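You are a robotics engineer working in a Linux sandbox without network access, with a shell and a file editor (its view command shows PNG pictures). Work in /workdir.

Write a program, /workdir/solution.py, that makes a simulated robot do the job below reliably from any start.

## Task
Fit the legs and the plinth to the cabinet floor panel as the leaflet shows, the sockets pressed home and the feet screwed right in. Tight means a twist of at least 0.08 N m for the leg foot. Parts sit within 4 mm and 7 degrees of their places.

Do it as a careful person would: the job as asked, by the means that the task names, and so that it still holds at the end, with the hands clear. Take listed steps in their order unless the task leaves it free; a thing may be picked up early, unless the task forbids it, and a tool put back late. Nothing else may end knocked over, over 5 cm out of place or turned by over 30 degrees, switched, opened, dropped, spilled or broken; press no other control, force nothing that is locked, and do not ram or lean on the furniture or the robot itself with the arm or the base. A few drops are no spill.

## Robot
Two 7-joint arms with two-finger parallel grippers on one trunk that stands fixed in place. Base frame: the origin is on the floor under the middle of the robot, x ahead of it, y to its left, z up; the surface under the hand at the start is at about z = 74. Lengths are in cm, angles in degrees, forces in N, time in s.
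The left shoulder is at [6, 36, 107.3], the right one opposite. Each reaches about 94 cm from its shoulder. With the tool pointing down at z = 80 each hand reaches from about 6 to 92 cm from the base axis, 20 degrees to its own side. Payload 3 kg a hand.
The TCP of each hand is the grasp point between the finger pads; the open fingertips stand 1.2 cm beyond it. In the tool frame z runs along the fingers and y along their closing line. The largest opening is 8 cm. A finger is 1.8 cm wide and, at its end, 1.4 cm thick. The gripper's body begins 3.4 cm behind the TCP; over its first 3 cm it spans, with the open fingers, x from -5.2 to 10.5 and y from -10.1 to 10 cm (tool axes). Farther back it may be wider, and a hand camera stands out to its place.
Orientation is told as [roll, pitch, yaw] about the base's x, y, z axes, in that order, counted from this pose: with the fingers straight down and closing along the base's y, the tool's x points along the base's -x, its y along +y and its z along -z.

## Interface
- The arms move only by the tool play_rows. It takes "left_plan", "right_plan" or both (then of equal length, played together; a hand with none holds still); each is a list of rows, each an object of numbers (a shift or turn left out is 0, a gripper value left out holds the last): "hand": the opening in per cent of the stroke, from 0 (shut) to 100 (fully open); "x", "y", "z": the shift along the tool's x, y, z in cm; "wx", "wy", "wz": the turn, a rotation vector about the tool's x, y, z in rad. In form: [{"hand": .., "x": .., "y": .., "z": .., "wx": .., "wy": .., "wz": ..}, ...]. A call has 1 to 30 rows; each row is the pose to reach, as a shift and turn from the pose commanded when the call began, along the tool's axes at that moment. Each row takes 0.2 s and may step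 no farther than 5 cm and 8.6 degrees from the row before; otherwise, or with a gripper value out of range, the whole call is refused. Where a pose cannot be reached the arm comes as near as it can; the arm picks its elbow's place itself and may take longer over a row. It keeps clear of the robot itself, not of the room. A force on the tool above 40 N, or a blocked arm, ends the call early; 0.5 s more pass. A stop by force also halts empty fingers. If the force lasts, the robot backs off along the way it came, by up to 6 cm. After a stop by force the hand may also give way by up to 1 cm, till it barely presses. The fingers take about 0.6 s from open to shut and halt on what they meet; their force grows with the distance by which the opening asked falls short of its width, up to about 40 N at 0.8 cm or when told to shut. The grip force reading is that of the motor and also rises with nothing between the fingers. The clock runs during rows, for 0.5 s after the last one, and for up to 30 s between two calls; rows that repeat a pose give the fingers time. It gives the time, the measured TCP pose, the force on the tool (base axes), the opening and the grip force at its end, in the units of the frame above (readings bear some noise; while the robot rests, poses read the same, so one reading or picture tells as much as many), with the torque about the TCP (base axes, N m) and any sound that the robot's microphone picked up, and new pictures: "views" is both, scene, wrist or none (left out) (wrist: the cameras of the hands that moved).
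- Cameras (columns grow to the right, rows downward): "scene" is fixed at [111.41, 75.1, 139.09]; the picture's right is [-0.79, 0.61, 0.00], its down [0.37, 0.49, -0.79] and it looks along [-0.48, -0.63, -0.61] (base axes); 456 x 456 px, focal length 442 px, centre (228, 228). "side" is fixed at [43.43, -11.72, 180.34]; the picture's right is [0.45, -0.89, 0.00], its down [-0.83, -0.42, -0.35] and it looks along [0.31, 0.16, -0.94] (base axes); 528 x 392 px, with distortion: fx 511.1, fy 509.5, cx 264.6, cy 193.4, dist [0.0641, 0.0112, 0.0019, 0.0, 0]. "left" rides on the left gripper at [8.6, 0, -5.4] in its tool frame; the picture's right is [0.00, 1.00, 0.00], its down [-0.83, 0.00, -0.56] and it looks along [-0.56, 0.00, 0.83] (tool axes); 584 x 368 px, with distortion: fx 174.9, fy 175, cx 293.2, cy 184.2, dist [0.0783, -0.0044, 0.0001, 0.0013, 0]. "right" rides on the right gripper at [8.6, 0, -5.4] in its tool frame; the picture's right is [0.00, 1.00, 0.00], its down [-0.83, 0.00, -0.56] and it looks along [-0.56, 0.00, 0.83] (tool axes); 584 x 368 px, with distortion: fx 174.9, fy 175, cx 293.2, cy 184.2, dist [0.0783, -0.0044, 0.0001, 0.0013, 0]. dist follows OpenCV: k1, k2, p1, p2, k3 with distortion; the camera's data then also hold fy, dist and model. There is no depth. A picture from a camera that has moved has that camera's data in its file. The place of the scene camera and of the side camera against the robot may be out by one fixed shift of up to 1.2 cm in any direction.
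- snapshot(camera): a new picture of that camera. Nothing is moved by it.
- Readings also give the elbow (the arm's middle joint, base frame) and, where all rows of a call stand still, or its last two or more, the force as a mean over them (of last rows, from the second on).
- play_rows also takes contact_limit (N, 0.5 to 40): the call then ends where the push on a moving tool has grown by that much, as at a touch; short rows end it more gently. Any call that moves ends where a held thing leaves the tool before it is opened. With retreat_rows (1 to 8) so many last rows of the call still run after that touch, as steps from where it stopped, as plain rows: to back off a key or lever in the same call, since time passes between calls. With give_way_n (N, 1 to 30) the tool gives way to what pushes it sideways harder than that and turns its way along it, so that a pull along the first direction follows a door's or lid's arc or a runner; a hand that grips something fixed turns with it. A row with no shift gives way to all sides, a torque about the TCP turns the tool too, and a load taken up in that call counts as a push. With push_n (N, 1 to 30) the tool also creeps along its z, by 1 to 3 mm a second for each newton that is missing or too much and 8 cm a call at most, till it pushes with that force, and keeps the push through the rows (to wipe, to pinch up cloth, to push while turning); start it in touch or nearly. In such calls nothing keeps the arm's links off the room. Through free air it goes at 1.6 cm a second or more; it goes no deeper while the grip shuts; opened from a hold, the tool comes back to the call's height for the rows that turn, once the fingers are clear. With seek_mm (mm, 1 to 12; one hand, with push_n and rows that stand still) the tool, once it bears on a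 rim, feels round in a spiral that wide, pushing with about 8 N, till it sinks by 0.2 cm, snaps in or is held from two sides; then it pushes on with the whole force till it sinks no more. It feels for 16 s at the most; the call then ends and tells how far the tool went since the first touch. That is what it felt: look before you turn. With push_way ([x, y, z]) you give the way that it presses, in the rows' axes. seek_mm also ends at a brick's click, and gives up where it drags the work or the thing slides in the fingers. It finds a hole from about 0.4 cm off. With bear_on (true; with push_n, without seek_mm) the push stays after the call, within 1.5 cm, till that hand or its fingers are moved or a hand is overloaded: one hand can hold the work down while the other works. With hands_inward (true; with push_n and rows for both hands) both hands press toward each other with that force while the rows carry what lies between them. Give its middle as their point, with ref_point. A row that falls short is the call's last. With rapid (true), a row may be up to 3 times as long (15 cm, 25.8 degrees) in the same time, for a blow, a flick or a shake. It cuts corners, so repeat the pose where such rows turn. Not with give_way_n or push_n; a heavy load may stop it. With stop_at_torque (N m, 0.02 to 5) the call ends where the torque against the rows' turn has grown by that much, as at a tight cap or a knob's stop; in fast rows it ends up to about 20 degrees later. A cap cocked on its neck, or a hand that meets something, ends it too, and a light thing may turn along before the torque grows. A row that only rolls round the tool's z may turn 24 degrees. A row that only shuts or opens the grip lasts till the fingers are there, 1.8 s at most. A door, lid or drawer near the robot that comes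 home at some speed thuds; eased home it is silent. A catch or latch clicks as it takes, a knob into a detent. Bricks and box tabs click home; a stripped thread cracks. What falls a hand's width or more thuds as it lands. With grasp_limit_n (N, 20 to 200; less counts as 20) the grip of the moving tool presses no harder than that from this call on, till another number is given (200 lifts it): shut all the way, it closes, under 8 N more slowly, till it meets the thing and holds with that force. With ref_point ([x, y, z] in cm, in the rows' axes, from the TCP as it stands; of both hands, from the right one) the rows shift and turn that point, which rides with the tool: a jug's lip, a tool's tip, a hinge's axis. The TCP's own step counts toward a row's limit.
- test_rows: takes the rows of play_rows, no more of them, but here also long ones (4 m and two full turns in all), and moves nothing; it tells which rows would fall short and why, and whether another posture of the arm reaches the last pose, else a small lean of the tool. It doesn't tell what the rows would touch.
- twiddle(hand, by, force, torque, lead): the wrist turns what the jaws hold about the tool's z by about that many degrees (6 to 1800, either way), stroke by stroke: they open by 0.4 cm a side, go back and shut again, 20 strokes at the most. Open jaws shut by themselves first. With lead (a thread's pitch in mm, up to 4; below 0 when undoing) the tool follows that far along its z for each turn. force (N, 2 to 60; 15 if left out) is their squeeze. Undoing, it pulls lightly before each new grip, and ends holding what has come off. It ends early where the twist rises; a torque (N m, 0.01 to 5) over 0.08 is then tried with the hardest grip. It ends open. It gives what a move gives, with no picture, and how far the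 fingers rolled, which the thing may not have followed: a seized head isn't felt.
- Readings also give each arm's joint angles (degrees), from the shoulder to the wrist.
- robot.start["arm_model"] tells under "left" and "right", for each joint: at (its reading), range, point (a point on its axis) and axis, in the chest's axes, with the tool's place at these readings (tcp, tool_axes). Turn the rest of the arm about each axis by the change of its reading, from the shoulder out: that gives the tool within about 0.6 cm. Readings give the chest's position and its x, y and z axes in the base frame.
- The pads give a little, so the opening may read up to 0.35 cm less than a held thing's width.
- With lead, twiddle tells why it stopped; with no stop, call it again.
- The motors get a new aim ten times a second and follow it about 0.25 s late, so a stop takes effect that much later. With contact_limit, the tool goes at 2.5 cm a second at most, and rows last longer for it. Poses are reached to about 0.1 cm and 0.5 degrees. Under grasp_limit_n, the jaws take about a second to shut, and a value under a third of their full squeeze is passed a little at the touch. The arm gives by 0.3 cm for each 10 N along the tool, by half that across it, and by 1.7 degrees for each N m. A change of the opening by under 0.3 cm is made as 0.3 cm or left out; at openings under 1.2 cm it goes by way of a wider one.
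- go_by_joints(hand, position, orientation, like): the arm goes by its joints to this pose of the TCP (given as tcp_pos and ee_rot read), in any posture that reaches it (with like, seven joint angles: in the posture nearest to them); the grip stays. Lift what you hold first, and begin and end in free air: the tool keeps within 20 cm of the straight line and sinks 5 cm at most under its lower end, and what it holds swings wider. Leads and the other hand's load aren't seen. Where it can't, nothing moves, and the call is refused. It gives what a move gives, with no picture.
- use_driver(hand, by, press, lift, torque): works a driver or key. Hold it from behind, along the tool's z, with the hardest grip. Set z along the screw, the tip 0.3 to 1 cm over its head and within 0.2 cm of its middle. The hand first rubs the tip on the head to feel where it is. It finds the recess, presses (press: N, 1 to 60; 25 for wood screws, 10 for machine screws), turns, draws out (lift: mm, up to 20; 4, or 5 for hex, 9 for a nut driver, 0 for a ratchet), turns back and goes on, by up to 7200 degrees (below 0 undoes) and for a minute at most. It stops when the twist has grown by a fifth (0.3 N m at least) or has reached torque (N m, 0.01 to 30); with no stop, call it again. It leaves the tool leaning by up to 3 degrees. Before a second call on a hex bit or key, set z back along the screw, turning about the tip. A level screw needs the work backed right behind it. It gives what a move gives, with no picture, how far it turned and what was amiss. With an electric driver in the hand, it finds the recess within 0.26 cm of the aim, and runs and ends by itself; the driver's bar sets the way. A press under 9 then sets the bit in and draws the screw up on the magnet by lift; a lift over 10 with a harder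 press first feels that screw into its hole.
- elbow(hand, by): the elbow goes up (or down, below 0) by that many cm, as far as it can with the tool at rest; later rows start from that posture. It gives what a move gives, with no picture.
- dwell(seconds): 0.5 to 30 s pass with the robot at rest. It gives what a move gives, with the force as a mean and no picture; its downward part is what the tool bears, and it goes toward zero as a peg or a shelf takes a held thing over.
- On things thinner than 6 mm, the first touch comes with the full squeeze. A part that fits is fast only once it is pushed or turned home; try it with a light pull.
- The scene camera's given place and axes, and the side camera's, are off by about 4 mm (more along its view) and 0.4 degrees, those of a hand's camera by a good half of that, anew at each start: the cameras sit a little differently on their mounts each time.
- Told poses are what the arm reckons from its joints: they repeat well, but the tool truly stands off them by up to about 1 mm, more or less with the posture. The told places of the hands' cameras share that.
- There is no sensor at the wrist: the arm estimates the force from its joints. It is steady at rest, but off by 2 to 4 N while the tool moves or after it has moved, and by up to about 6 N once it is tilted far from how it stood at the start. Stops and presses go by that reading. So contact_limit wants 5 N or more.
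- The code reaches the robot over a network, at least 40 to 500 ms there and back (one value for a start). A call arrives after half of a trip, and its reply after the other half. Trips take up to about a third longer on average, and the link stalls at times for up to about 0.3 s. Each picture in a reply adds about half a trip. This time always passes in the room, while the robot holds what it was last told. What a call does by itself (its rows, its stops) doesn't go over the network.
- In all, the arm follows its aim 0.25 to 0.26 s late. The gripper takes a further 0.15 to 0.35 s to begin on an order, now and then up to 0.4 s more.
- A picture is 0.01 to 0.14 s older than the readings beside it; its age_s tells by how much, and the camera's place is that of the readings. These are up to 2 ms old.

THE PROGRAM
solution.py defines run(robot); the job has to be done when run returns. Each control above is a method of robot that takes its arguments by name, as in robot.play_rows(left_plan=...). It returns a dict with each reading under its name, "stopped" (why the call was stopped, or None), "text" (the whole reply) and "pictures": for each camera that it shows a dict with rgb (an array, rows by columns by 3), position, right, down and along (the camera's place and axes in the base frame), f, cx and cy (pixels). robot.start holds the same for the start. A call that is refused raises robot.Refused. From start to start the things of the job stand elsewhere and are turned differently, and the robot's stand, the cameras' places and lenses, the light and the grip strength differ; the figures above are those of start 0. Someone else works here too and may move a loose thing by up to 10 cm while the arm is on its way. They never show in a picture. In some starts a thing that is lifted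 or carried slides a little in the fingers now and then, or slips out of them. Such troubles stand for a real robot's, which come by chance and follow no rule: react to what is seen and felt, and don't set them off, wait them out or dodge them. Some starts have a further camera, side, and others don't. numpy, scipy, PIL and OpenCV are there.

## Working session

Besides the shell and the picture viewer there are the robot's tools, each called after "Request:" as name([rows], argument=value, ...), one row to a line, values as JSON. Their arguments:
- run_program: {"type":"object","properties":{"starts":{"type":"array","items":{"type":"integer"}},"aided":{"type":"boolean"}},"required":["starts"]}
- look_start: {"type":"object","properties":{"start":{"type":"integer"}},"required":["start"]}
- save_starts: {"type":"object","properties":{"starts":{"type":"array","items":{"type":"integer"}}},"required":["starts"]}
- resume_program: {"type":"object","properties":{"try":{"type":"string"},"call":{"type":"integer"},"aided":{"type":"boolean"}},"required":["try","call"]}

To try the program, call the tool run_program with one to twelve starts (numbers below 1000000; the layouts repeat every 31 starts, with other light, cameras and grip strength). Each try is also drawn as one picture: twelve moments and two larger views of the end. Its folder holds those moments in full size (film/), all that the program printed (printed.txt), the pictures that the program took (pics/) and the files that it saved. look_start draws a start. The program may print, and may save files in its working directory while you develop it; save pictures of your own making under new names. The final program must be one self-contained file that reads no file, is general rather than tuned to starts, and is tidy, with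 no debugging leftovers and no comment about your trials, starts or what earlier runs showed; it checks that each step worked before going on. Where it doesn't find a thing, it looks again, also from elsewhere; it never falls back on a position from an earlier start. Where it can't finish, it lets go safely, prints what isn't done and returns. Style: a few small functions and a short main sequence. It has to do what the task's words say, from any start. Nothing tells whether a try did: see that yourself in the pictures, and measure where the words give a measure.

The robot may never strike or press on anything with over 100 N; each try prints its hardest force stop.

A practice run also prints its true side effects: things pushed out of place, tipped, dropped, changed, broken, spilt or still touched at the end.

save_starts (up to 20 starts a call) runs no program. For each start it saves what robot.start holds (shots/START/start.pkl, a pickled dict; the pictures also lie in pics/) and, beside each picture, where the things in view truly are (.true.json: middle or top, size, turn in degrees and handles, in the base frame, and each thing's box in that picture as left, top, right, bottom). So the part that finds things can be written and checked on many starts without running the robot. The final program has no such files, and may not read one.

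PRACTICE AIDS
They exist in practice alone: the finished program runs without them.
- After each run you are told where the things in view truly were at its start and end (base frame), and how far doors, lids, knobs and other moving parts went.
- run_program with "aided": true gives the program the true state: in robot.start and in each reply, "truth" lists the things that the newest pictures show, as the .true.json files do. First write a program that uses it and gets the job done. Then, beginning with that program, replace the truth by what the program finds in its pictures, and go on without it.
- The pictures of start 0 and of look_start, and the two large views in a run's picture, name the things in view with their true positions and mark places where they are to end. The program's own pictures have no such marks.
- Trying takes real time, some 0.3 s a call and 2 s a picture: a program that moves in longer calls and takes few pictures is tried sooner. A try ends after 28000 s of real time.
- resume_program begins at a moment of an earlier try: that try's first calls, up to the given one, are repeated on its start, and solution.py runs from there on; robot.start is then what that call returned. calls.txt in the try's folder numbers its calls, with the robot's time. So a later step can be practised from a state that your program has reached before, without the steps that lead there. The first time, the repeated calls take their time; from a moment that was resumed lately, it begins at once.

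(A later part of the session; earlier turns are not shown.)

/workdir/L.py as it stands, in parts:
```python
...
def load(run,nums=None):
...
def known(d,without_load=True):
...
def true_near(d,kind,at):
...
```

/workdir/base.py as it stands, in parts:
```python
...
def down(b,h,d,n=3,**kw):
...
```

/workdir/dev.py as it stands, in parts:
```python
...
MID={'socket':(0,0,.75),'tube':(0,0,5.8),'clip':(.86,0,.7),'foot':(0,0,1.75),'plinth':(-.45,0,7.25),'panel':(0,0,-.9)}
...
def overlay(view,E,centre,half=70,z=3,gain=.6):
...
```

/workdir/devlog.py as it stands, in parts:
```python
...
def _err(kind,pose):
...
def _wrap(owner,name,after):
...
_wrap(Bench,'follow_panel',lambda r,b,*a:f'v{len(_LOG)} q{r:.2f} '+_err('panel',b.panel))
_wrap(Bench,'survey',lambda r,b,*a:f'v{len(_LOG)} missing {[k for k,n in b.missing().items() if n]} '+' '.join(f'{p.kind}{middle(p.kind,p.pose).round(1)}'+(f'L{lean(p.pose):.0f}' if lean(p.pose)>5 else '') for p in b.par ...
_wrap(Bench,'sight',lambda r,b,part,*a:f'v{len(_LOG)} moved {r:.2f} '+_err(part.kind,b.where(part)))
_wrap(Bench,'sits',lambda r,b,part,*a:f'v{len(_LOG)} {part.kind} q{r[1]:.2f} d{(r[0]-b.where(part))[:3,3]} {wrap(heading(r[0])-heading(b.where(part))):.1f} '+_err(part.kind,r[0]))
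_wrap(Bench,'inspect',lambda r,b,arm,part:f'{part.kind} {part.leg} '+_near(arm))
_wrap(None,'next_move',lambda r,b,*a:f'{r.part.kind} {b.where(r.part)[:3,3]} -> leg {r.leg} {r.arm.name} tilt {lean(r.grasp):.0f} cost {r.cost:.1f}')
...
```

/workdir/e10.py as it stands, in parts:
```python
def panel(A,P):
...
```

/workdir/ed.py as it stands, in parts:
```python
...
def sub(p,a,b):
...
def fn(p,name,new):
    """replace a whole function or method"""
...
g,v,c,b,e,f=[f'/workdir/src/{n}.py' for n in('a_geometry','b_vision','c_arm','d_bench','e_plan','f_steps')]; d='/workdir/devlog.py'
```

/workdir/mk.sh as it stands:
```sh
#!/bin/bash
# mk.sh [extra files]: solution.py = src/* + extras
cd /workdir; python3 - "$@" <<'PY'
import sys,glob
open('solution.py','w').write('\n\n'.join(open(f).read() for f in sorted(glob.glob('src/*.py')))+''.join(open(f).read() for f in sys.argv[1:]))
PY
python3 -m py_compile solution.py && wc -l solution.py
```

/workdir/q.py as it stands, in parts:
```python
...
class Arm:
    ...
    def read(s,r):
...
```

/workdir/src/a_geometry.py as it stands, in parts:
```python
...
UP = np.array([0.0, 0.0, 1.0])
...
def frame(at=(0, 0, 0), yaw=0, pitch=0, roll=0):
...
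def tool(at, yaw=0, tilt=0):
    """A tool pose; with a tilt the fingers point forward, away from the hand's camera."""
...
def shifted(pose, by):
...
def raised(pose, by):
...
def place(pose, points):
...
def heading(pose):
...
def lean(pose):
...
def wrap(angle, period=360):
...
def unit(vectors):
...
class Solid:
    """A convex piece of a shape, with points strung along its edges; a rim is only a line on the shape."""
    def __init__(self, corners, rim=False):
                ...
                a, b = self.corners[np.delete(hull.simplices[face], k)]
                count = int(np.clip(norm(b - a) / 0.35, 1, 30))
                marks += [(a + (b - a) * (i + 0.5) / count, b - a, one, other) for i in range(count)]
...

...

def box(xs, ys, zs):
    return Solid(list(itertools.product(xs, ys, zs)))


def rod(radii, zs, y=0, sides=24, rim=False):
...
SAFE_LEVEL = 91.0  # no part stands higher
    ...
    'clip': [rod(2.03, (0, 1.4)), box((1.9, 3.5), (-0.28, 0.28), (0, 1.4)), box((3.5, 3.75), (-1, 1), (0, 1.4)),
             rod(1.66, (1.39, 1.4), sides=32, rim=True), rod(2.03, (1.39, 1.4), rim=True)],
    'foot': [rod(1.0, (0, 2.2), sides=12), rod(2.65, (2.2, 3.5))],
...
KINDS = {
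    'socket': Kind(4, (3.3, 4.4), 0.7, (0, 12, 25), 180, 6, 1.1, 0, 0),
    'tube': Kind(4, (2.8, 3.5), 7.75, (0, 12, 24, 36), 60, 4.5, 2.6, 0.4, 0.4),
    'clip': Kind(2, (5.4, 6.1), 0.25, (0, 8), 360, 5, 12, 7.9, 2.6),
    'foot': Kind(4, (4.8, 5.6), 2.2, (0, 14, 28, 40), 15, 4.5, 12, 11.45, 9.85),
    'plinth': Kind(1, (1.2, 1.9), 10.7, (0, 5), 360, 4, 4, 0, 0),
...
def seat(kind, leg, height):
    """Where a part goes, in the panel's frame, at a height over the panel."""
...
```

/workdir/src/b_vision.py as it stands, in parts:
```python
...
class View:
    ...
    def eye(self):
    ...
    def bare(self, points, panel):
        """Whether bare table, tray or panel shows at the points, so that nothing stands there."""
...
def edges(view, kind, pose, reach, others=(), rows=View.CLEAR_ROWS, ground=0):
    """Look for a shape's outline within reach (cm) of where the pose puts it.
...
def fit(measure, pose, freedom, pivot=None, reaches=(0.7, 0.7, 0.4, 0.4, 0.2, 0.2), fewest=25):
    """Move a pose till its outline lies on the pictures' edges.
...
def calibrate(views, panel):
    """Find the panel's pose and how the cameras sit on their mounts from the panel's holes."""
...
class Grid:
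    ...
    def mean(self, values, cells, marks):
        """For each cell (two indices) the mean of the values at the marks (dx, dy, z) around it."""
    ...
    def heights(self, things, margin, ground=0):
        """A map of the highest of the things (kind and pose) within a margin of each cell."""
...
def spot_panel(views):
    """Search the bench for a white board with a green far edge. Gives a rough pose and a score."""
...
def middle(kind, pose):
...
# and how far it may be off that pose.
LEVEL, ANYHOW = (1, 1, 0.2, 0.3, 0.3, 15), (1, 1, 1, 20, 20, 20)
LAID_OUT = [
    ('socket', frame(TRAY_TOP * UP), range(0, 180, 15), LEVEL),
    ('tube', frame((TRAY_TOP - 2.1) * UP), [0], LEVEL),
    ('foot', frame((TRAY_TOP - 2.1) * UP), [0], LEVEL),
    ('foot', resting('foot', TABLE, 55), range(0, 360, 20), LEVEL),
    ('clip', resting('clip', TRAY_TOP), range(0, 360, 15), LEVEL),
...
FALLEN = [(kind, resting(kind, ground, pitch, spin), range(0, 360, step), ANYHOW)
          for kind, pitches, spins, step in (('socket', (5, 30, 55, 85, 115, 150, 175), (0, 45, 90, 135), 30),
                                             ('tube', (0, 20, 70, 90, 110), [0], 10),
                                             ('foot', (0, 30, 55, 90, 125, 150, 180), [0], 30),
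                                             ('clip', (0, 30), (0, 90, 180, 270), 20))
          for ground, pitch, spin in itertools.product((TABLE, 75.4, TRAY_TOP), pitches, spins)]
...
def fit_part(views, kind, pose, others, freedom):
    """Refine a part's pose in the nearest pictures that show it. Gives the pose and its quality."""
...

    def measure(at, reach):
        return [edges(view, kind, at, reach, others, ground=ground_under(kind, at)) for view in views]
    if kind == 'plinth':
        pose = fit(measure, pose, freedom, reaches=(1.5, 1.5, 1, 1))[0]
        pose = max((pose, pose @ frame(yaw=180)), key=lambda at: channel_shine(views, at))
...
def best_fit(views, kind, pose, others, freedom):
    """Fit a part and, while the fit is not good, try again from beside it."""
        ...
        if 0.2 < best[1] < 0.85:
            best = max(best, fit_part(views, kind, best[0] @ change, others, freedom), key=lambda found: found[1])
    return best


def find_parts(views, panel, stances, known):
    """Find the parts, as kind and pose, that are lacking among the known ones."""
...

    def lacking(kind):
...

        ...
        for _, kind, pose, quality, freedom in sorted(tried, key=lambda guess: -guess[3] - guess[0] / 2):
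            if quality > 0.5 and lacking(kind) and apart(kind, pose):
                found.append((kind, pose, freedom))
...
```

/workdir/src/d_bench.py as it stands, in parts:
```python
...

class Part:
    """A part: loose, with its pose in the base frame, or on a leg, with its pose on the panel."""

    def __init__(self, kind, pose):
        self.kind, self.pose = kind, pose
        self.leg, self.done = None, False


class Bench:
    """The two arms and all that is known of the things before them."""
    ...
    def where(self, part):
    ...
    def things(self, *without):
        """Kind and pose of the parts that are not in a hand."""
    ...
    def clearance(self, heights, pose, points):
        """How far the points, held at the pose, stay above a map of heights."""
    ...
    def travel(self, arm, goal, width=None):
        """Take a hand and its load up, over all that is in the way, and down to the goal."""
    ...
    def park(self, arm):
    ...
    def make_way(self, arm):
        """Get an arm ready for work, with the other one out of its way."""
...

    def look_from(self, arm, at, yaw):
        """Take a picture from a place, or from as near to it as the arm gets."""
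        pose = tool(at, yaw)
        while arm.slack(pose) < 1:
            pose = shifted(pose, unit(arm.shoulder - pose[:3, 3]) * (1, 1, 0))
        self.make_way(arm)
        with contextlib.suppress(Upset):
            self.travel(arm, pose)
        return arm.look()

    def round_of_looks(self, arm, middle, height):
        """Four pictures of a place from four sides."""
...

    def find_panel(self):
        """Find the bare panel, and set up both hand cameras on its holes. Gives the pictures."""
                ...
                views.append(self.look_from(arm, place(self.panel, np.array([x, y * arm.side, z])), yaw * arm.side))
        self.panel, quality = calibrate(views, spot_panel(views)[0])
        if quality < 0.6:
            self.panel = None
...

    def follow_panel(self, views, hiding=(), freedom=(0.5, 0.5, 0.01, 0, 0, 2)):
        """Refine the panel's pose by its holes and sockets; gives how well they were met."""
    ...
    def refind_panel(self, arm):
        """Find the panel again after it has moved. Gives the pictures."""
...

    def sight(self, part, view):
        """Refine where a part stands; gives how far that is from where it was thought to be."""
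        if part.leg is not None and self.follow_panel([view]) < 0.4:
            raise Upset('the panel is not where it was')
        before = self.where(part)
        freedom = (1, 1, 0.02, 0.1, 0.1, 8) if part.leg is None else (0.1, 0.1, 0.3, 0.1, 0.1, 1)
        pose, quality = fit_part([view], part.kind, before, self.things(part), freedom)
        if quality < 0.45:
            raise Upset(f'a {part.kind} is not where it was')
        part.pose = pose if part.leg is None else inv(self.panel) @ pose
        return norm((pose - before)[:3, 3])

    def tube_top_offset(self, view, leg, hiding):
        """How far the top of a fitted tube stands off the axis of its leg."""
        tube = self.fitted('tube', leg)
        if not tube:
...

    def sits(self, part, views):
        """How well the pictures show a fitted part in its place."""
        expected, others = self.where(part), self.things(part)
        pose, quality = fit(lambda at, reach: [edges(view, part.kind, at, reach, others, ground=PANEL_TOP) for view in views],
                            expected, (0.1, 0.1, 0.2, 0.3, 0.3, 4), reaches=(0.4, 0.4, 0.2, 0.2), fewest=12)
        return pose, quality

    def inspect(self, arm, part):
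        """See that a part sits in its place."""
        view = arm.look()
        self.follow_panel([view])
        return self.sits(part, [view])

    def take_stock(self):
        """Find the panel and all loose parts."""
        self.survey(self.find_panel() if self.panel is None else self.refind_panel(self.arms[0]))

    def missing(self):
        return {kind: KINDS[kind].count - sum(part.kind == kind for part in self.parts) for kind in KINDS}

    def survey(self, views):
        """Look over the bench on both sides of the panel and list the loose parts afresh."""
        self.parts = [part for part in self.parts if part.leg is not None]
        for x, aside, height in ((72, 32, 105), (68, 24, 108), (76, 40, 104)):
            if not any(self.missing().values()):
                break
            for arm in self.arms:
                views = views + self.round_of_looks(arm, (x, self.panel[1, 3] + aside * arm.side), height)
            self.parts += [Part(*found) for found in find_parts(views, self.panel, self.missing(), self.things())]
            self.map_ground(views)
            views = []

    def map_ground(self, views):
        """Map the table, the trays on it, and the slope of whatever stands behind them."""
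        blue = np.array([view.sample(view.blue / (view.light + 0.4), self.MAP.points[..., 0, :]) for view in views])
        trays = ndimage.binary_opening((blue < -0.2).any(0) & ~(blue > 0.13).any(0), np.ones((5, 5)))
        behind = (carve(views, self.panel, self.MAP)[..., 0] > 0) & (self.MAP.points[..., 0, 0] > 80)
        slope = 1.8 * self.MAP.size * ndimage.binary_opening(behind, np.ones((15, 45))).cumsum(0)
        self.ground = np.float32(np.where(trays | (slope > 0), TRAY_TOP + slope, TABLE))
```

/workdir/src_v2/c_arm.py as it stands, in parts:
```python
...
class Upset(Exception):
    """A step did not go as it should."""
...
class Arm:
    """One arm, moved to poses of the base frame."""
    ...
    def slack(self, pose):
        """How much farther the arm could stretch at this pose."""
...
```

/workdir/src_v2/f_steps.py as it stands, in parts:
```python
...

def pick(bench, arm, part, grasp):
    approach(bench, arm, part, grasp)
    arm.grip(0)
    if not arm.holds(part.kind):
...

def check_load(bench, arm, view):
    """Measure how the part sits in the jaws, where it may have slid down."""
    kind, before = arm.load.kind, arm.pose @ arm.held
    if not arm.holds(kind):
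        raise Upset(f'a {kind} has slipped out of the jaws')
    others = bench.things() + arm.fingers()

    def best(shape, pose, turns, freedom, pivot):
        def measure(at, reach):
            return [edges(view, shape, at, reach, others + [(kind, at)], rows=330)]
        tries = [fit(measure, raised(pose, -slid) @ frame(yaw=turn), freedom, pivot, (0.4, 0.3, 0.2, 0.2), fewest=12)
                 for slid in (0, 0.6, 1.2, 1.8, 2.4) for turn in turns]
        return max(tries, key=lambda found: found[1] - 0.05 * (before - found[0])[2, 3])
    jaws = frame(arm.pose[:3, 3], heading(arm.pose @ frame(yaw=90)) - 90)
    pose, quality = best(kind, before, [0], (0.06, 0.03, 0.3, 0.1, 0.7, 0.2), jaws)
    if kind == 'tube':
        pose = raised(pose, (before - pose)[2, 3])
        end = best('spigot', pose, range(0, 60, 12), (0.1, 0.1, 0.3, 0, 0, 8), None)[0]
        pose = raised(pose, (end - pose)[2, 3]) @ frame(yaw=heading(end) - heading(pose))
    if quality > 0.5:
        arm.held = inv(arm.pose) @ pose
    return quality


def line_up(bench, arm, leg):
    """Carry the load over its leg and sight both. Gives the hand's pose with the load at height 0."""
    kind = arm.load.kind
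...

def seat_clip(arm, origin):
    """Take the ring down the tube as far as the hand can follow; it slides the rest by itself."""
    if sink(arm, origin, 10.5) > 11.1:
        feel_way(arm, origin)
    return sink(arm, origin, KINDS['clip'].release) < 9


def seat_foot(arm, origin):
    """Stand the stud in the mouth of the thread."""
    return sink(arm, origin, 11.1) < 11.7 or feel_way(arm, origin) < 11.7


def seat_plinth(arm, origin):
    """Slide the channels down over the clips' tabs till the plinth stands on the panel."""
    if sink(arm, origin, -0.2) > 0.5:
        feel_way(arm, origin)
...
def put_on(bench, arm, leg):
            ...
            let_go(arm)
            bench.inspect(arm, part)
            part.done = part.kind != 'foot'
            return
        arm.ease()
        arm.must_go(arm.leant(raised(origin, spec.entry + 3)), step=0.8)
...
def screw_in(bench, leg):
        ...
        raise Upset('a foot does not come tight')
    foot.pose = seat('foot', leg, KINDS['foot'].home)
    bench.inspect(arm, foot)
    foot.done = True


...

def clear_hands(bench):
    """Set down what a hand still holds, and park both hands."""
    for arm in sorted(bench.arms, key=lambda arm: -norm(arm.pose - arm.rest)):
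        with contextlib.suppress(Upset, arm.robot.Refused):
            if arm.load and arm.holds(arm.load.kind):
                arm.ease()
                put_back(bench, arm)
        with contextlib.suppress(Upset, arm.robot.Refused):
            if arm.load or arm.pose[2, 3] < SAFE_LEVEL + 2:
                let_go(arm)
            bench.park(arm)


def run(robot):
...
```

```bash
cd /workdir && python3 - <<'E'
from ed import *
# vision
sub(v,"LEVEL, ANYHOW = (1, 1, 0.2, 0.3, 0.3, 15), (1, 1, 1, 20, 20, 20)","FIXED, LEVEL, ANYHOW = (0.1, 0.1, 0.3, 0.1, 0.1, 2), (1, 1, 0.2, 0.3, 0.3, 15), (1, 1, 1, 20, 20, 20)")
sub(v,"def find_parts(views, panel, stances, known):","def find_parts(views, panel, stances, known, least=0.5):")
sub(v,"if quality > 0.5 and lacking(kind)","if quality > least and lacking(kind)")
sub(g,"count = int(np.clip(norm(b - a) / 0.35, 1, 30))","count = max(int(norm(b - a) / 0.35), 1)")
# bench
sub(b,"        self.leg, self.done = None, False\n","        self.leg, self.handled, self.done = None, False, False\n")
fn(b,'look_from','''
    def look_from(self, arm, at, yaw):
        """Take a picture from a place, or from as near to it as the arm gets."""
        pose = tool(at, yaw)
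        while arm.slack(pose) < 1:
            pose = shifted(pose, unit(arm.shoulder - pose[:3, 3]) * (1, 1, 0))
        self.make_way(arm)
        with contextlib.suppress(Upset):
            self.travel(arm, arm.leant(raised(pose, max(3 - self.clearance(self.heights(1.5), pose, hand_points(8)), 0))))
        return arm.look()
''')
fn(b,'round_of_looks','''
    def look_round(self, x, aside, height):
        """Pictures of the bench left and right of the panel, each from four sides."""
        return [self.look_from(arm, (x + ahead, self.panel[1, 3] + (aside + out) * arm.side, height), yaw * arm.side)
                for arm in self.arms for ahead, out, yaw in ((0, -13, 60), (0, 2, 0), (2, 14, -65), (8, 2, -175))]

    def look_closely(self, at):
        """Pictures of a spot from close by, from four sides."""
        arm = min(self.arms, key=lambda arm: norm(arm.shoulder - at))
        return [self.look_from(arm, at + 9 * UP, yaw * arm.side) for yaw in (90, 0, -90, -175)]
''')
sub(b,"""        self.panel, quality = calibrate(views, spot_panel(views)[0])
""","""        self.panel = spot_panel(views)[0]
        views += self.look_round(*ROUNDS[0])
        self.panel, quality = calibrate(views, self.panel)
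""")
sub(b,"""class Part:""","""ROUNDS = ((72, 32, 105), (68, 24, 108), (76, 40, 104))  # where to look from: ahead, beside the panel, height


class Part:""")
fn(b,'sight','''
    def sight(self, part, view):
        """Refine where a part stands; gives how far that is from where it was thought to be."""
        if part.leg is not None and self.follow_panel([view]) < 0.4:
            raise Upset('the panel is not where it was')
        before = self.where(part)
        if part.leg is None:
            pose, quality = best_fit([view], part.kind, before, self.things(part), (1, 1, 0.02, 0.1, 0.1, 8))
        else:
            pose, quality = fit_part([view], part.kind, before, self.things(part), FIXED)
        if quality < 0.45:
            raise Upset(f'a {part.kind} is not where it was')
        part.pose = pose if part.leg is None else inv(self.panel) @ pose
        return norm((pose - before)[:3, 3])
''')
s=open(b).read()
i=s.index('    def sits('); j=s.index('    def map_ground(')
s=s[:i]+'''    def sits(self, part, views):
        """How well the pictures show a part where it should be."""
        pose, quality = fit_part(views, part.kind, self.where(part), self.things(part), FIXED)
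        return quality * (norm((pose - self.where(part))[:3, 3]) < 0.45)

    def inspect(self, arm, part):
        """See whether a part sits in its place on the panel, if need be from several sides."""
        view = arm.look()
        self.follow_panel([view])
        return self.sits(part, [view]) > 0.5 or self.sits(part, self.refind_panel(arm)) > 0.45

    def still_there(self, part, views):
        """Whether a part is where it was; a fitted one is, unless a picture sees through its place."""
        if part.leg is None:
            return not part.handled and self.sits(part, views) > 0.55
        spot = middle(part.kind, self.where(part)) + UP * (part.kind == 'foot')
        return self.sits(part, views) > 0.4 or sum(view.bare(spot, self.panel) for view in views) < 2

    def missing(self):
        return sum(spec.count for spec in KINDS.values()) - len(self.parts)

    def search(self, views):
        """List the parts that are missing: many as they were laid out, the last two however they lie."""
        if self.missing() > 2:
            self.parts += [Part(*found) for found in find_parts(views, self.panel, LAID_OUT, self.things())]
        if self.missing() in (1, 2):
            suspects = [Part(*found) for found in find_parts(views, self.panel, LAID_OUT + FALLEN, self.things(), 0.3)]
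            self.parts += suspects
            for part in suspects:
                views = views + self.look_closely(middle(part.kind, part.pose))
            self.parts = [part for part in self.parts if part not in suspects]
            if suspects:
                self.parts += [Part(*found) for found in find_parts(views, self.panel, LAID_OUT + FALLEN, self.things())]

    def take_stock(self):
        """Find the panel and all parts, looking again from elsewhere for those that are missing."""
        views = self.find_panel() if self.panel is None else self.refind_panel(self.arms[0]) + self.look_round(*ROUNDS[0])
        self.map_ground(views)
        self.parts = [part for part in self.parts if self.still_there(part, views)]
        self.search(views)
        for place_to_look in ROUNDS[1:]:
            if self.missing():
                self.search(self.look_round(*place_to_look))

'''+s[j:]
open(b,'w').write(s)
# steps
sub(f,"""def pick(bench, arm, part, grasp):
""","""def pick(bench, arm, part, grasp):
    part.handled = True
""")
sub(f,"""        def measure(at, reach):
            return [edges(view, shape, at, reach, others + [(kind, at)], rows=330)]
        tries = [fit(measure, raised(pose, -slid) @ frame(yaw=turn), freedom, pivot, (0.4, 0.3, 0.2, 0.2), fewest=12)
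                 for slid in (0, 0.6, 1.2, 1.8, 2.4) for turn in turns]""","""        def measure(at, reach):
            return [edges(view, shape, at, reach, others + [(kind, at)] * (shape != kind), rows=330)]
        tries = [fit(measure, raised(pose, -slid) @ frame(yaw=turn), freedom, pivot, (0.25, 0.2, 0.15, 0.15), fewest=12)
                 for slid in np.arange(0, 2.5, 0.3) for turn in turns]""")
fn(f,'seat_clip','''
def seat_clip(arm, origin):
    """Take the ring down the tube as far as the hand can follow; it slides the rest by itself.

    Once the ring is over the tube it must not be lifted, or it may take the tube along.
    """
    if sink(arm, origin, 10.5) > 11.4:
        feel_way(arm, origin)
        arm.ease()
    if arm.over(origin) > 11.6:
        return False
    if sink(arm, origin, KINDS['clip'].release) > 9:
        arm.press(10, [arm.pose] * 5, give_way_n=3)
    return True
''')
sub(f,"""            bench.inspect(arm, part)
            part.done = part.kind != 'foot'
            return
""","""            if not bench.inspect(arm, part):
                raise Upset(f'a {part.kind} does not sit in its place')
            part.done = part.kind != 'foot'
            return
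""")
sub(f,"""    foot.pose = seat('foot', leg, KINDS['foot'].home)
    bench.inspect(arm, foot)
    foot.done = True
""","""    before, foot.pose = foot.pose, seat('foot', leg, KINDS['foot'].home)
    foot.done = bench.inspect(arm, foot)
    if not foot.done:
        foot.pose = before
        raise Upset('a foot is tight but not right down')
""")
s=open(d).read()
s=s.replace("""_wrap(Bench,'survey',lambda r,b,*a:f'v{len(_LOG)} missing {[k for k,n in b.missing().items() if n]} '""","""_wrap(Bench,'search',lambda r,b,*a:f'v{len(_LOG)} missing {b.missing()} '""").replace("""f'L{lean(p.pose):.0f}' if lean(p.pose)>5 else ''""","""f'L{np.degrees(np.arccos(p.pose[2,2])):.0f}' if p.pose[2,2]<.996 else ''""")
s=s.replace("""f'v{len(_LOG)} {part.kind} q{r[1]:.2f} d{(r[0]-b.where(part))[:3,3]} {wrap(heading(r[0])-heading(b.where(part))):.1f} '+_err(part.kind,r[0]))""","""(part.leg is not None or r<.7) and f'v{len(_LOG)} {part.kind} {part.leg} q{r:.2f} '+_err(part.kind,b.where(part)))""")
s=s.replace("""_wrap(Bench,'inspect',lambda r,b,arm,part:f'{part.kind} {part.leg} '""","""_wrap(Bench,'inspect',lambda r,b,arm,part:f'{r} {part.kind} {part.leg} '""")
open(d,'w').write(s)
E
cat > h8.py <<'E'
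"""sits / sight / check_load over the logged pictures"""
from L import *
import collections,types
R=collections.defaultdict(list)
for run in sys.argv[1:]:
    ds=load(run)
    for d in ds[17:]:
        v=d['view']; B=Bench.__new__(Bench); B.panel=d['panel']; B.parts=[]; arm=Arm.__new__(Arm); arm.load=None; B.arms=[arm]
        for k,p,leg,l in d['parts']:
            q=Part(k,p); q.leg=leg; B.parts.append(q)
            if l: arm.load=q
        arm.pose,arm.held,arm.width=d['pose'],d['held'],d['width']
        def err(k,P):
            try: T,t=true_near(d,k,P[:3,3])
            except ValueError: return [9,9,9,9]
            return [*(place(P,np.array(MID[k],float))-t['centre']),wrap(heading(P)-heading(T),{'socket':180,'tube':60,'foot':1e-9}.get(k,360))]
        near=lambda P:min(P,key=lambda q:norm(middle(q.kind,B.where(q))-d['pose'][:3,3]+(0,0,5)))
        if d['tag']=='inspect':
            P=[q for q in B.parts if q.leg is not None]; top=list(KINDS)[max(list(KINDS).index(q.kind) for q in P)]
            q=near([q for q in P if q.kind==top]); B.follow_panel([v]); s=B.sits(q,[v]); R['sits',q.kind].append([s,0,0,0,0])
            if s<.55: print(run,d['n'],'sits',q.kind,round(s,2),np.array(err(q.kind,B.where(q))))
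        if d['tag']=='line_up' and arm.load and (arm.pose@arm.held)[2,3]<75.8+KINDS[arm.load.kind].entry+KINDS[arm.load.kind].hover+2.5:
            try: s=check_load(B,arm,v)
            except Upset: continue
            e=err(arm.load.kind,arm.pose@arm.held)
            if norm(e[:3])>.3 or abs(e[3])>4 or s<.5: print(run,d['n'],'load',arm.load.kind,round(s,2),np.array(e))
            if norm(e[:3])<3: R['load',arm.load.kind].append([s,*e])
for k in sorted(R):
    a=np.array(R[k]); print(k,len(a),'q min/mean',a[:,0].min().round(2),a[:,0].mean().round(2),'rms',np.sqrt((a[:,1:]**2).mean(0)))
E
export OMP_NUM_THREADS=1 OPENBLAS_NUM_THREADS=1; time python3 h8.py 021_start{5,9,14,7,17,2,12,10,16,19}
```

```text
021_start5 50 load tube 0.77 [ 0.23  0.19 -0.12  2.37]
021_start5 72 load foot 0.4 [-0.11 -0.12  0.03  0.  ]
021_start9 63 load tube 0.52 [ 0.3   0.24  0.02 -4.78]
021_start9 68 load tube 0.98 [ 0.13  0.2  -0.06  4.07]
021_start9 73 load tube 0.8 [ 0.21  0.28 -0.39  5.49]
021_start9 82 load clip 0.37 [-0.02  0.28 -0.03  1.8 ]
021_start14 28 load socket 1.0 [ 0.29 -0.02 -0.11 -0.3 ]
021_start14 54 load tube 0.49 [0.41 0.2  0.03 1.46]
021_start14 92 sits foot 0.52 [ 0.01 -0.05  0.01  0.  ]
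021_start14 95 load plinth 0.06 [ 0.04 -0.07 -1.02  0.2 ]
021_start7 36 load socket 0.49 [ 0.01 -0.19 -0.05  0.24]
021_start7 63 load clip 0.37 [-0.    0.51 -0.1   1.9 ]
021_start17 57 load tube 0.46 [ 0.01  0.21 -0.01 -2.87]
021_start17 62 load tube 0.8 [ 0.    0.1  -0.65  7.55]
021_start17 67 load tube 0.98 [ 0.   -0.08  0.21  4.21]
021_start2 20 load socket 0.56 [ 0.28  0.01 -0.28 -0.39]
021_start2 43 load socket 0.29 [0.02 0.04 0.01 0.2 ]
021_start2 47 load socket 0.56 [ 0.07  0.04 -0.36  0.6 ]
021_start12 44 load tube 0.89 [ 0.28  0.22 -0.07  2.61]
021_start12 49 load tube 0.92 [ 0.18  0.11 -0.02  4.05]
021_start12 54 load tube 0.92 [  0.15   0.07  -0.08 -11.95]
021_start12 63 load clip 0.36 [ 0.06  0.57 -0.04 -0.4 ]
021_start12 64 load clip 0.41 [ 0.01  0.59  0.   -0.5 ]
021_start12 65 load clip 0.3 [ 0.06  0.65 -0.13  0.1 ]
021_start12 66 sits clip 0.25 [  -0.32   -0.74   -0.6  -112.16]
021_start16 77 load tube 0.74 [ 0.28  0.29 -0.28  0.65]
('load', 'clip') 14 q min/mean 0.3 0.6 rms [0.03 0.34 0.08 0.82]
('load', 'foot') 13 q min/mean 0.4 0.76 rms [0.09 0.07 0.09 0.  ]
('load', 'plinth') 3 q min/mean 0.06 0.54 rms [0.04 0.14 0.59 0.37]
('load', 'socket') 34 q min/mean 0.29 0.78 rms [0.12 0.07 0.12 0.45]
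('load', 'tube') 28 q min/mean 0.46 0.82 rms [0.17 0.15 0.18 3.65]
('sits', 'clip') 9 q min/mean 0.25 0.74 rms [0. 0. 0. 0.]
('sits', 'foot') 25 q min/mean 0.52 0.81 rms [0. 0. 0. 0.]
('sits', 'plinth') 3 q min/mean 0.83 0.92 rms [0. 0. 0. 0.]
('sits', 'socket') 34 q min/mean 0.9 0.99 rms [0. 0. 0. 0.]
('sits', 'tube') 28 q min/mean 0.84 0.94 rms [0. 0. 0. 0.]
real	0m50.384s
user	0m47.358s
sys	0m2.250s
```

```bash
cd /workdir && python3 - <<'E'
from ed import *
fn(f,'check_load','''
def check_load(bench, arm, view):
    """Measure how the part sits in the jaws, where it may have slid down or aside."""
    kind, before = arm.load.kind, arm.pose @ arm.held
    if not arm.holds(kind):
        raise Upset(f'a {kind} has slipped out of the jaws')
    others = bench.things() + arm.fingers()

    def best(shape, starts, freedom, pivot, reaches):
        def measure(at, reach):
            return [edges(view, shape, at, reach, others + [(kind, at)] * (shape != kind), rows=330)]
        return max((fit(measure, start, freedom, pivot, reaches, fewest=12) for start in starts),
                   key=lambda found: found[1] - 0.05 * (before - found[0])[2, 3] - PEN * norm((before - found[0])[:2, 3]))
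    jaws = frame(arm.pose[:3, 3], heading(arm.pose @ frame(yaw=90)) - 90)
    starts = [shifted(before, aside * jaws[:3, 0] - slid * UP)
              for aside in ASIDE for slid in np.arange(0, 2.5, 0.3)]
    pose, quality = best(kind, starts, (0.08, 0.03, 0.2, 0.1, 0.7, 0.2), jaws, REACH)
    if kind == 'tube':
        pose = raised(pose, (before - pose)[2, 3])
        starts = [raised(pose, -slid) @ frame(yaw=turn) for slid in np.arange(0, 2.5, 0.6) for turn in range(0, 60, 12)]
        end = best('spigot', starts, (0.1, 0.1, 0.3, 0, 0, 8), None, (0.4, 0.3, 0.2, 0.2))[0]
        pose = raised(pose, (end - pose)[2, 3]) @ frame(yaw=heading(end) - heading(pose))
    if quality > 0.5:
        arm.held = inv(arm.pose) @ pose
    return quality
''')
s=open('h8.py').read()
s=s.replace("R=collections","import os; exec(os.environ.get('V',''))\nR=collections").replace("    ds=load(run)\n","""    ds=load(run); v0=[d['view'] for d in ds[:17]]
    for c in {v.camera for v in v0}: c.mount=np.eye(4)
    calibrate(v0,spot_panel(v0[:9])[0])
""").replace("if d['tag']=='inspect':","if d['tag']=='inspect' and 0:")
open('h8.py','w').write(s)
E
export OMP_NUM_THREADS=1 OPENBLAS_NUM_THREADS=1
t(){ V="$1" python3 h8.py 021_start{5,9,14,7,17,2,12,10,16,19} > /tmp/o$2.txt; }
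t "PEN=.3;ASIDE=(0,.3,-.3,.6,-.6);REACH=(.2,.15,.1)" 1 & t "PEN=.3;ASIDE=(0,);REACH=(.4,.3,.2,.2)" 2; wait
t "PEN=.3;ASIDE=(0,.3,-.3,.6,-.6);REACH=(.3,.2,.15,.15)" 3 & t "PEN=.15;ASIDE=(0,.3,-.3,.6,-.6);REACH=(.4,.3,.2,.2)" 4; wait
cat /tmp/o1.txt; for i in 2 3 4; do echo; grep "^(" /tmp/o$i.txt; done
```

```text
Traceback (most recent call last):
  File "/workdir/h8.py", line 26, in <module>
    try: s=check_load(B,arm,v)
           ~~~~~~~~~~^^^^^^^^^
  File "<string>", line 1036, in check_load
NameError: name 'ASIDE' is not defined
Traceback (most recent call last):
  File "/workdir/h8.py", line 26, in <module>
    try: s=check_load(B,arm,v)
           ~~~~~~~~~~^^^^^^^^^
  File "<string>", line 1036, in check_load
NameError: name 'ASIDE' is not defined
Traceback (most recent call last):
  File "/workdir/h8.py", line 26, in <module>
    try: s=check_load(B,arm,v)
           ~~~~~~~~~~^^^^^^^^^
  File "<string>", line 1036, in check_load
NameError: name 'ASIDE' is not defined
Traceback (most recent call last):
  File "/workdir/h8.py", line 26, in <module>
    try: s=check_load(B,arm,v)
           ~~~~~~~~~~^^^^^^^^^
  File "<string>", line 1036, in check_load
NameError: name 'ASIDE' is not defined
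```

```bash
cd /workdir && sed -i "s/exec(os.environ.get('V',''))/exec(os.environ.get('V',''),check_load.__globals__)/" h8.py
export OMP_NUM_THREADS=1 OPENBLAS_NUM_THREADS=1
t(){ V="$1" python3 h8.py 021_start{5,9,14,7,17,2,12,10,16,19} > /tmp/o$2.txt; }
t "PEN=.3;ASIDE=(0,.3,-.3,.6,-.6);REACH=(.2,.15,.1)" 1 & t "PEN=.3;ASIDE=(0,);REACH=(.4,.3,.2,.2)" 2; wait
t "PEN=.3;ASIDE=(0,.3,-.3,.6,-.6);REACH=(.3,.2,.15,.15)" 3 & t "PEN=.15;ASIDE=(0,.3,-.3,.6,-.6);REACH=(.4,.3,.2,.2)" 4; wait
cat /tmp/o1.txt; for i in 2 3 4; do echo; grep "^(" /tmp/o$i.txt; done
```

```text
021_start5 50 load tube 0.77 [ 0.24  0.2  -0.15  2.65]
021_start5 60 load tube 0.94 [ 0.2   0.07 -0.08 -6.27]
021_start5 72 load foot 0.45 [-0.11 -0.12  0.03  0.  ]
021_start5 96 load plinth 1.0 [ 0.05  0.38 -0.06 -0.13]
021_start9 63 load tube 0.8 [ 0.3   0.24  0.06 -3.94]
021_start9 73 load tube 0.79 [ 0.22  0.28 -0.06  4.6 ]
021_start9 90 load foot 0.86 [ 0.28 -0.17 -0.16  0.  ]
021_start14 28 load socket 1.0 [ 0.28 -0.02 -0.13 -0.29]
021_start14 44 load tube 1.0 [0.   0.09 0.27 5.68]
021_start14 59 load tube 0.8 [ 0.33  0.19 -0.06 -0.53]
021_start14 95 load plinth 0.07 [ 0.04 -0.07 -1.02  0.2 ]
021_start7 44 load tube 0.97 [ 0.27  0.18 -0.06 -1.1 ]
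021_start7 54 load tube 0.54 [ 0.02  0.18 -0.02 -7.22]
021_start17 57 load tube 0.72 [ 0.01  0.2  -0.03  7.78]
021_start17 62 load tube 0.85 [-0.    0.1  -0.6   7.86]
021_start17 67 load tube 0.94 [ 0.   -0.07  0.23 -4.37]
021_start2 20 load socket 0.78 [ 0.59  0.01 -0.68 -0.4 ]
021_start12 28 load socket 0.88 [ 0.34  0.08 -0.3   0.49]
021_start12 36 load socket 0.89 [ 0.05  0.02 -0.3   0.87]
021_start12 44 load tube 1.0 [ 0.28  0.21 -0.07  3.29]
021_start12 59 load tube 0.75 [ 0.16  0.   -0.08 -7.58]
021_start12 64 load clip 0.46 [ 0.01  0.59  0.   -0.5 ]
021_start12 65 load clip 0.51 [ 0.05  0.35 -0.16  0.1 ]
021_start10 20 load socket 0.72 [ 0.43  0.01 -0.18  0.3 ]
021_start16 68 load tube 0.94 [ 0.15  0.1  -0.05 -6.83]
('load', 'clip') 14 q min/mean 0.46 0.76 rms [0.02 0.23 0.08 0.81]
('load', 'foot') 13 q min/mean 0.45 0.77 rms [0.12 0.08 0.1  0.  ]
('load', 'plinth') 3 q min/mean 0.07 0.59 rms [0.04 0.26 0.59 0.36]
('load', 'socket') 34 q min/mean 0.67 0.86 rms [0.18 0.09 0.17 0.45]
('load', 'tube') 28 q min/mean 0.54 0.86 rms [0.17 0.14 0.15 4.08]

('load', 'clip') 14 q min/mean 0.31 0.57 rms [0.03 0.34 0.08 0.81]
('load', 'foot') 13 q min/mean 0.4 0.75 rms [0.1  0.07 0.09 0.  ]
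('load', 'plinth') 3 q min/mean 0.84 0.9 rms [0.06 0.15 0.17 0.52]
('load', 'socket') 34 q min/mean 0.43 0.82 rms [0.14 0.08 0.13 0.45]
('load', 'tube') 28 q min/mean 0.5 0.87 rms [0.16 0.14 0.19 5.3 ]

('load', 'clip') 14 q min/mean 0.33 0.69 rms [0.03 0.27 0.08 0.81]
('load', 'foot') 13 q min/mean 0.4 0.76 rms [0.12 0.08 0.1  0.  ]
('load', 'plinth') 3 q min/mean 0.07 0.62 rms [0.03 0.16 0.59 0.52]
('load', 'socket') 34 q min/mean 0.61 0.85 rms [0.18 0.1  0.16 0.45]
('load', 'tube') 28 q min/mean 0.5 0.85 rms [0.16 0.14 0.09 4.84]

('load', 'clip') 14 q min/mean 0.31 0.64 rms [0.03 0.27 0.07 0.81]
('load', 'foot') 13 q min/mean 0.4 0.77 rms [0.12 0.08 0.1  0.  ]
('load', 'plinth') 3 q min/mean 0.93 0.98 rms [0.05 0.42 0.18 0.52]
('load', 'socket') 34 q min/mean 0.61 0.86 rms [0.2  0.13 0.18 0.45]
('load', 'tube') 28 q min/mean 0.5 0.89 rms [0.14 0.13 0.19 4.65]
```

```bash
cd /workdir && python3 - <<'E'
from ed import *
fn(f,'check_load','''
def check_load(bench, arm, view):
    """Measure how the part sits in the jaws, where it may have slid down."""
    kind, before = arm.load.kind, arm.pose @ arm.held
    if not arm.holds(kind):
        raise Upset(f'a {kind} has slipped out of the jaws')
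    others = bench.things() + arm.fingers()

    def best(shape, pose, turns, freedom, pivot):
        def measure(at, reach):
            return [edges(view, shape, at, reach, others + [(kind, at)] * (shape != kind), rows=330)]
        tries = [fit(measure, raised(pose, -slid) @ frame(yaw=turn), freedom, pivot, (0.4, 0.3, 0.2, 0.2), fewest=12)
                 for slid in (0, 0.6, 1.2, 1.8, 2.4) for turn in turns]
        return max(tries, key=lambda found: found[1] - 0.05 * (before - found[0])[2, 3])
    jaws = frame(arm.pose[:3, 3], heading(arm.pose @ frame(yaw=90)) - 90)
    pose, quality = best(kind, before, [0], (0.06, 0.03, 0.3, 0.1, 0.7, 0.2), jaws)
    if kind == 'tube':
        pose = raised(pose, (before - pose)[2, 3])
        end = best('spigot', pose, range(0, 60, 12), (0.1, 0.1, 0.3, 0, 0, 8), None)[0]
        pose = raised(pose, (end - pose)[2, 3]) @ frame(yaw=heading(end) - heading(pose))
    if quality > 0.5:
        arm.held = inv(arm.pose) @ pose
    return quality
''')
fn(f,'clear_hands','''
def clear_hands(bench):
    """Set down what a hand still holds, and park both hands."""
    for arm in sorted(bench.arms, key=lambda arm: -norm(arm.pose - arm.rest)):
        with contextlib.suppress(Upset, arm.robot.Refused):
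            if arm.load and arm.holds(arm.load.kind):
                arm.ease()
                put_back(bench, arm)
        with contextlib.suppress(Upset, arm.robot.Refused):
            if arm.load or arm.pose[2, 3] < SAFE_LEVEL + 2:
                let_go(arm)
            bench.park(arm)
''')
E
cat > h9.py <<'E'
"""sight of loose parts over the logged pictures, from the logged prior and from a perturbed one"""
from L import *
import collections
R=collections.defaultdict(list); rng=np.random.default_rng(0)
for run in sys.argv[1:]:
    ds=load(run); v0=[d['view'] for d in ds[:17]]
    for c in {v.camera for v in v0}: c.mount=np.eye(4)
    calibrate(v0,spot_panel(v0[:9])[0])
    for d in ds[17:]:
        if d['tag']!='approach': continue
        v=d['view']; B=Bench.__new__(Bench); B.panel=d['panel']; B.parts=[]; B.arms=[]
        for k,p,leg,l in d['parts']:
            q=Part(k,p); q.leg=leg; B.parts.append(q)
        q=min(B.parts,key=lambda q:norm((middle(q.kind,B.where(q))-d['pose'][:3,3])*(1,1,.05)))
        if q.leg is not None or lean(q.pose)>10: continue
        T,t=true_near(d,q.kind,q.pose[:3,3]); k=q.kind
        q.pose=shifted(q.pose@frame(yaw=rng.normal()*3),(*rng.normal(size=2)*.2,0))
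        try: B.sight(q,v)
        except Upset: print(run,d['n'],k,'lost'); continue
        e=[*(place(q.pose,np.array(MID[k],float))-t['centre'])[:2],wrap(heading(q.pose)-heading(T),{'socket':180,'tube':1e-9,'foot':1e-9}.get(k,360))]
        close=d['pose'][2,3]-middle(k,q.pose)[2]<14
        R[k,close].append(e)
        if close and (norm(e[:2])>.3 or abs(e[2])>3): print(run,d['n'],k,np.array(e))
for k in sorted(R):
    a=np.array(R[k]); print(k,len(a),'rms',np.sqrt((a**2).mean(0)),'max',abs(a).max(0))
E
export OMP_NUM_THREADS=1 OPENBLAS_NUM_THREADS=1; time python3 h9.py 021_start{5,9,14,7,17,2,12,10,16,19}
```

```text
021_start5 48 tube [0.21 0.22 0.  ]
021_start9 58 tube [0.23 0.27 0.  ]
021_start9 70 tube [0.21 0.26 0.  ]
021_start9 71 tube [ 0.23  0.31 -0.  ]
021_start9 81 clip [0.12 0.17 8.23]
021_start9 112 plinth [ 0.4  -0.02  0.09]
021_start14 51 tube [ 0.22  0.2  -0.  ]
021_start14 52 tube [ 0.27  0.23 -0.  ]
021_start14 62 clip [0.12 0.15 7.04]
021_start14 93 plinth [ 0.65 -0.13  0.58]
021_start12 39 tube [ 0.27  0.24 -0.  ]
021_start12 62 clip [-0.07  0.34  8.06]
021_start12 68 clip [-0.08  0.29 -1.03]
021_start16 74 tube [0.21 0.24 0.  ]
021_start16 75 tube [0.26 0.27 0.  ]
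('clip', np.False_) 11 rms [0.08 0.13 2.55] max [0.15 0.27 7.71]
('clip', np.True_) 10 rms [0.08 0.18 4.35] max [0.12 0.34 8.23]
('foot', np.False_) 13 rms [0.06 0.08 0.  ] max [0.12 0.16 0.  ]
('foot', np.True_) 13 rms [0.08 0.09 0.  ] max [0.16 0.2  0.  ]
('plinth', np.True_) 3 rms [0.44 0.11 0.37] max [0.65 0.14 0.58]
('socket', np.False_) 34 rms [0.09 0.09 0.71] max [0.17 0.2  3.01]
('socket', np.True_) 34 rms [0.11 0.09 0.42] max [0.2  0.21 1.01]
('tube', np.True_) 60 rms [0.14 0.14 0.  ] max [0.27 0.31 0.  ]
real	0m30.821s
user	0m27.388s
sys	0m2.022s
```

```bash
cd /workdir && python3 - <<'E'
from ed import *
sub(g,"""             rod(1.66, (1.39, 1.4), sides=32, rim=True), rod(2.03, (1.39, 1.4), rim=True)],""","""             rod(1.66, (1.39, 1.4), sides=32, rim=True), rod(2.03, (1.39, 1.4), rim=True),
             box((2.2, 3.4), (-0.28, 0.28), (1.39, 1.4), rim=True), box((3.5, 3.75), (-1, 1), (1.39, 1.4), rim=True)],""")
sub(g,"""def box(xs, ys, zs):
    return Solid(list(itertools.product(xs, ys, zs)))""","""def box(xs, ys, zs, rim=False):
    return Solid(list(itertools.product(xs, ys, zs)), rim)""")
sub(g,"count = max(int(norm(b - a) / 0.35), 1)","count = max(int(norm(b - a) / (0.25 if rim else 0.35)), 1)")
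sub(v,"""            best = max(best, fit_part(views, kind, best[0] @ change, others, freedom), key=lambda found: found[1])
""","""            other = fit_part(views, kind, best[0] @ change, others, freedom)
            best = other if other[1] > best[1] + 0.02 else best
""")
E
export OMP_NUM_THREADS=1 OPENBLAS_NUM_THREADS=1; python3 h9.py 021_start{5,9,14,7,17,2,12,10,16,19} | grep -E "clip|plinth"
cat > h10.py <<'E'
from L import *
ims=[]
for k,a in (('plinth','021_start14:93'),('plinth','021_start9:112'),('clip','021_start9:81'),('clip','021_start12:62')):
    run,n=a.split(':'); d=load(run,[int(n)])[0]; v=d['view']
    T,t=true_near(d,k,d['pose'][:3,3]); O=[x for x in known(d) if norm((x[1]-T)[:3,3])>1]
    E=edges(v,k,T,.4,O,ground=76.4)
    ims.append(overlay(v,[E],middle(k,T),half=200 if k=='plinth' else 50,z=1 if k=='plinth' else 4))
    print([ (y,round(wrap(heading(p)-heading(T)),1),round(q,2)) for y in (-12,-6,0,6,12) for p,q in [fit_part([v],k,T@frame(yaw=y),O,(1, 1, 0.02, 0.1, 0.1, 8))]])
sheet(ims,4,'o.png',1)
E
python3 h10.py
```

```text
021_start9 112 plinth [ 0.4  -0.02  0.09]
021_start14 93 plinth [-0.81 -0.11  0.72]
021_start12 68 clip [-0.07  0.3  -0.81]
('clip', np.False_) 11 rms [0.08 0.1  0.78] max [0.15 0.2  1.27]
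('clip', np.True_) 10 rms [0.08 0.14 0.68] max [0.14 0.3  1.3 ]
('plinth', np.True_) 3 rms [0.52 0.1  0.44] max [0.81 0.14 0.72]
[(-12, np.float64(0.0), np.float32(1.0)), (-6, np.float64(0.0), np.float32(1.0)), (0, np.float64(0.0), np.float32(1.0)), (6, np.float64(0.0), np.float32(1.0)), (12, np.float64(8.1), np.float32(0.17))]
[(-12, np.float64(-7.9), np.float32(0.09)), (-6, np.float64(-0.2), np.float32(0.97)), (0, np.float64(-0.2), np.float32(0.97)), (6, np.float64(-0.2), np.float32(0.98)), (12, np.float64(-0.2), np.float32(0.98))]
[(-12, np.float64(-12.0), np.float32(0.77)), (-6, np.float64(-0.8), np.float32(0.88)), (0, np.float64(-0.5), np.float32(0.89)), (6, np.float64(1.9), np.float32(0.81)), (12, np.float64(9.0), np.float32(0.8))]
[(-12, np.float64(-13.6), np.float32(0.74)), (-6, np.float64(-0.6), np.float32(0.86)), (0, np.float64(-0.2), np.float32(0.87)), (6, np.float64(0.5), np.float32(0.87)), (12, np.float64(10.9), np.float32(0.8))]
```

View /workdir/o.png

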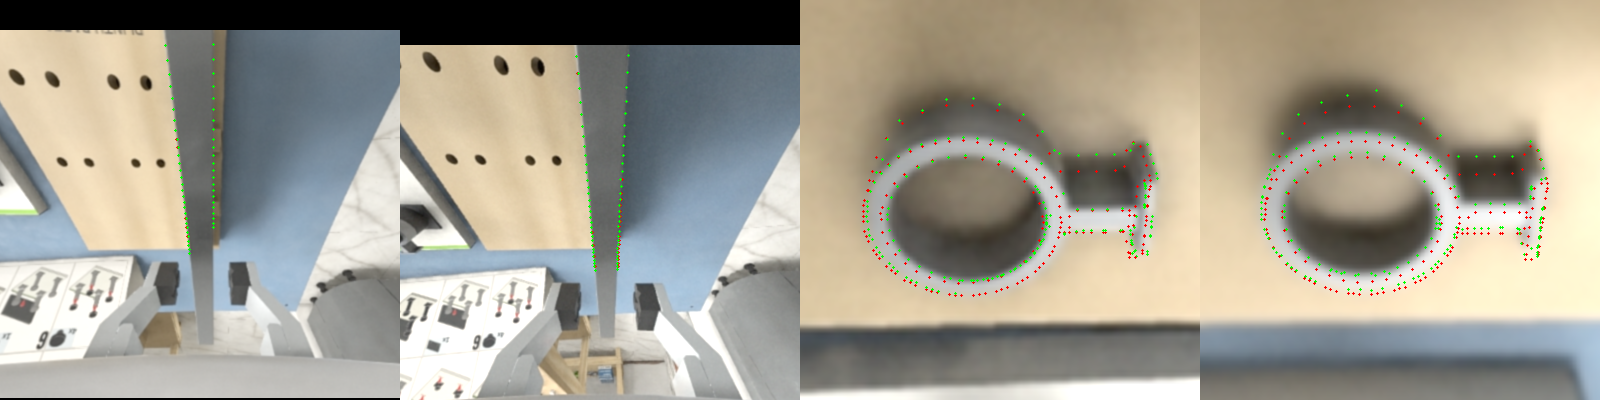

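```bash
cd /workdir && python3 - <<'E'
from ed import *
fn(b,'sight','''
    def sight(self, part, views):
        """Refine where a part stands; gives how far that is from where it was thought to be."""
        if part.leg is not None and self.follow_panel(views) < 0.4:
            raise Upset('the panel is not where it was')
        before = self.where(part)
        if part.leg is None:
            pose, quality = best_fit(views, part.kind, before, self.things(part), (1, 1, 0.02, 0.1, 0.1, 8))
        else:
            pose, quality = fit_part(views, part.kind, before, self.things(part), FIXED)
        if quality < 0.45:
            raise Upset(f'a {part.kind} is not where it was')
        part.pose = pose if part.leg is None else inv(self.panel) @ pose
        return norm((pose - before)[:3, 3])
''')
fn(f,'approach','''
def approach(bench, arm, part, grasp):
    """Bring the open hand over a part, looking at it on the way down, and go down to the grasp."""
    long = part.kind == 'plinth'  # only a picture from higher up shows both its ends
    height, views = max(20 if long else HOVER, SAFE_LEVEL + 2 - (bench.where(part) @ grasp)[2, 3]), []
    bench.make_way(arm)
    bench.travel(arm, arm.leant(raised(bench.where(part) @ grasp, height)), width=opening(part.kind))
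    for _ in range(4):
        views = (views if long else []) + [arm.look()]
        if bench.sight(part, views) < 0.5 and height < HOVER + 2:
            break
        height = HOVER
        arm.must_go(raised(bench.where(part) @ grasp, HOVER), step=1.2)
    goal = bench.where(part) @ grasp
    arm.must_go(raised(goal, 4), step=1.2)
    if arm.lower(goal) > 0.4:
        raise Upset(f'the hand met something on its way down to a {part.kind}')
''')
E
sed -i 's/B.sight(q,v)/B.sight(q,[v])/' h9.py; ./mk.sh devlog.py; cat tp.py | head -40
```

```text
1347 solution.py
"""planning-only rehearsal on the saved layouts"""
from dev import *
import json
exec(src('a','b','c','d','e'))
class Fake:
    def __init__(s,st): s.start=st
ORDER={'socket':(2,3,0,1),'tube':(0,1,2,3),'clip':(1,0),'foot':(0,1,2,3),'plinth':(0,)}
for s in map(int,sys.argv[1:]) if len(sys.argv)>1 else range(31):
    b=Bench(Fake(pickle.load(open(f'shots/{s}/start.pkl','rb')))); t0=time.time()
    TT=alltruth([dict(truth=json.load(open(f))) for f in glob.glob(f'shots/{s}/pics/*.true.json')],frame)
    for k,P,t in TT:
        if k=='panel': b.panel=P; b.panel[2,3]=75.8
        elif t['tilt']>20: b.parts.append(Part(k,frame([*t['centre'][:2],0],s*77)@resting('foot',55)))
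        else:
            if k in('socket','clip'): P[2,3]=76.4
            if k=='foot' and P[2,3]>74.2: P[2,3]=74.4
            b.parts.append(Part(k,P))
    b.ground[:]=74
    out=[]
    try:
        for kind,legs in ORDER.items():
            out.append('|')
            for i,leg in enumerate(legs):
                while not b.fitted(kind,leg):
                    m=next_move(b,kind,leg,legs[i+1:]); G=b.where(m.part)@m.grasp
                    out.append(f"{m.arm.name[0]}{m.leg}:{lean(m.grasp):.0f}/{m.cost:.1f}")
                    m.part.leg=m.leg; m.part.pose=seat(kind,m.leg,KINDS[kind].home if kind!='foot' else 11.35)
                    d=pull_needed(b); b.panel=shifted(b.panel,(-d,0,0)); out+=[f'pull{d}']*bool(d>0)
            if kind=='foot':
                for p in b.parts:
                    if p.kind=='foot': p.pose=seat(kind,p.leg,9.85)
    except Upset as e: out.append('FAIL '+kind)
    print(s,len(b.parts),' '.join(out),f'{time.time()-t0:.0f}s',flush=True)
```

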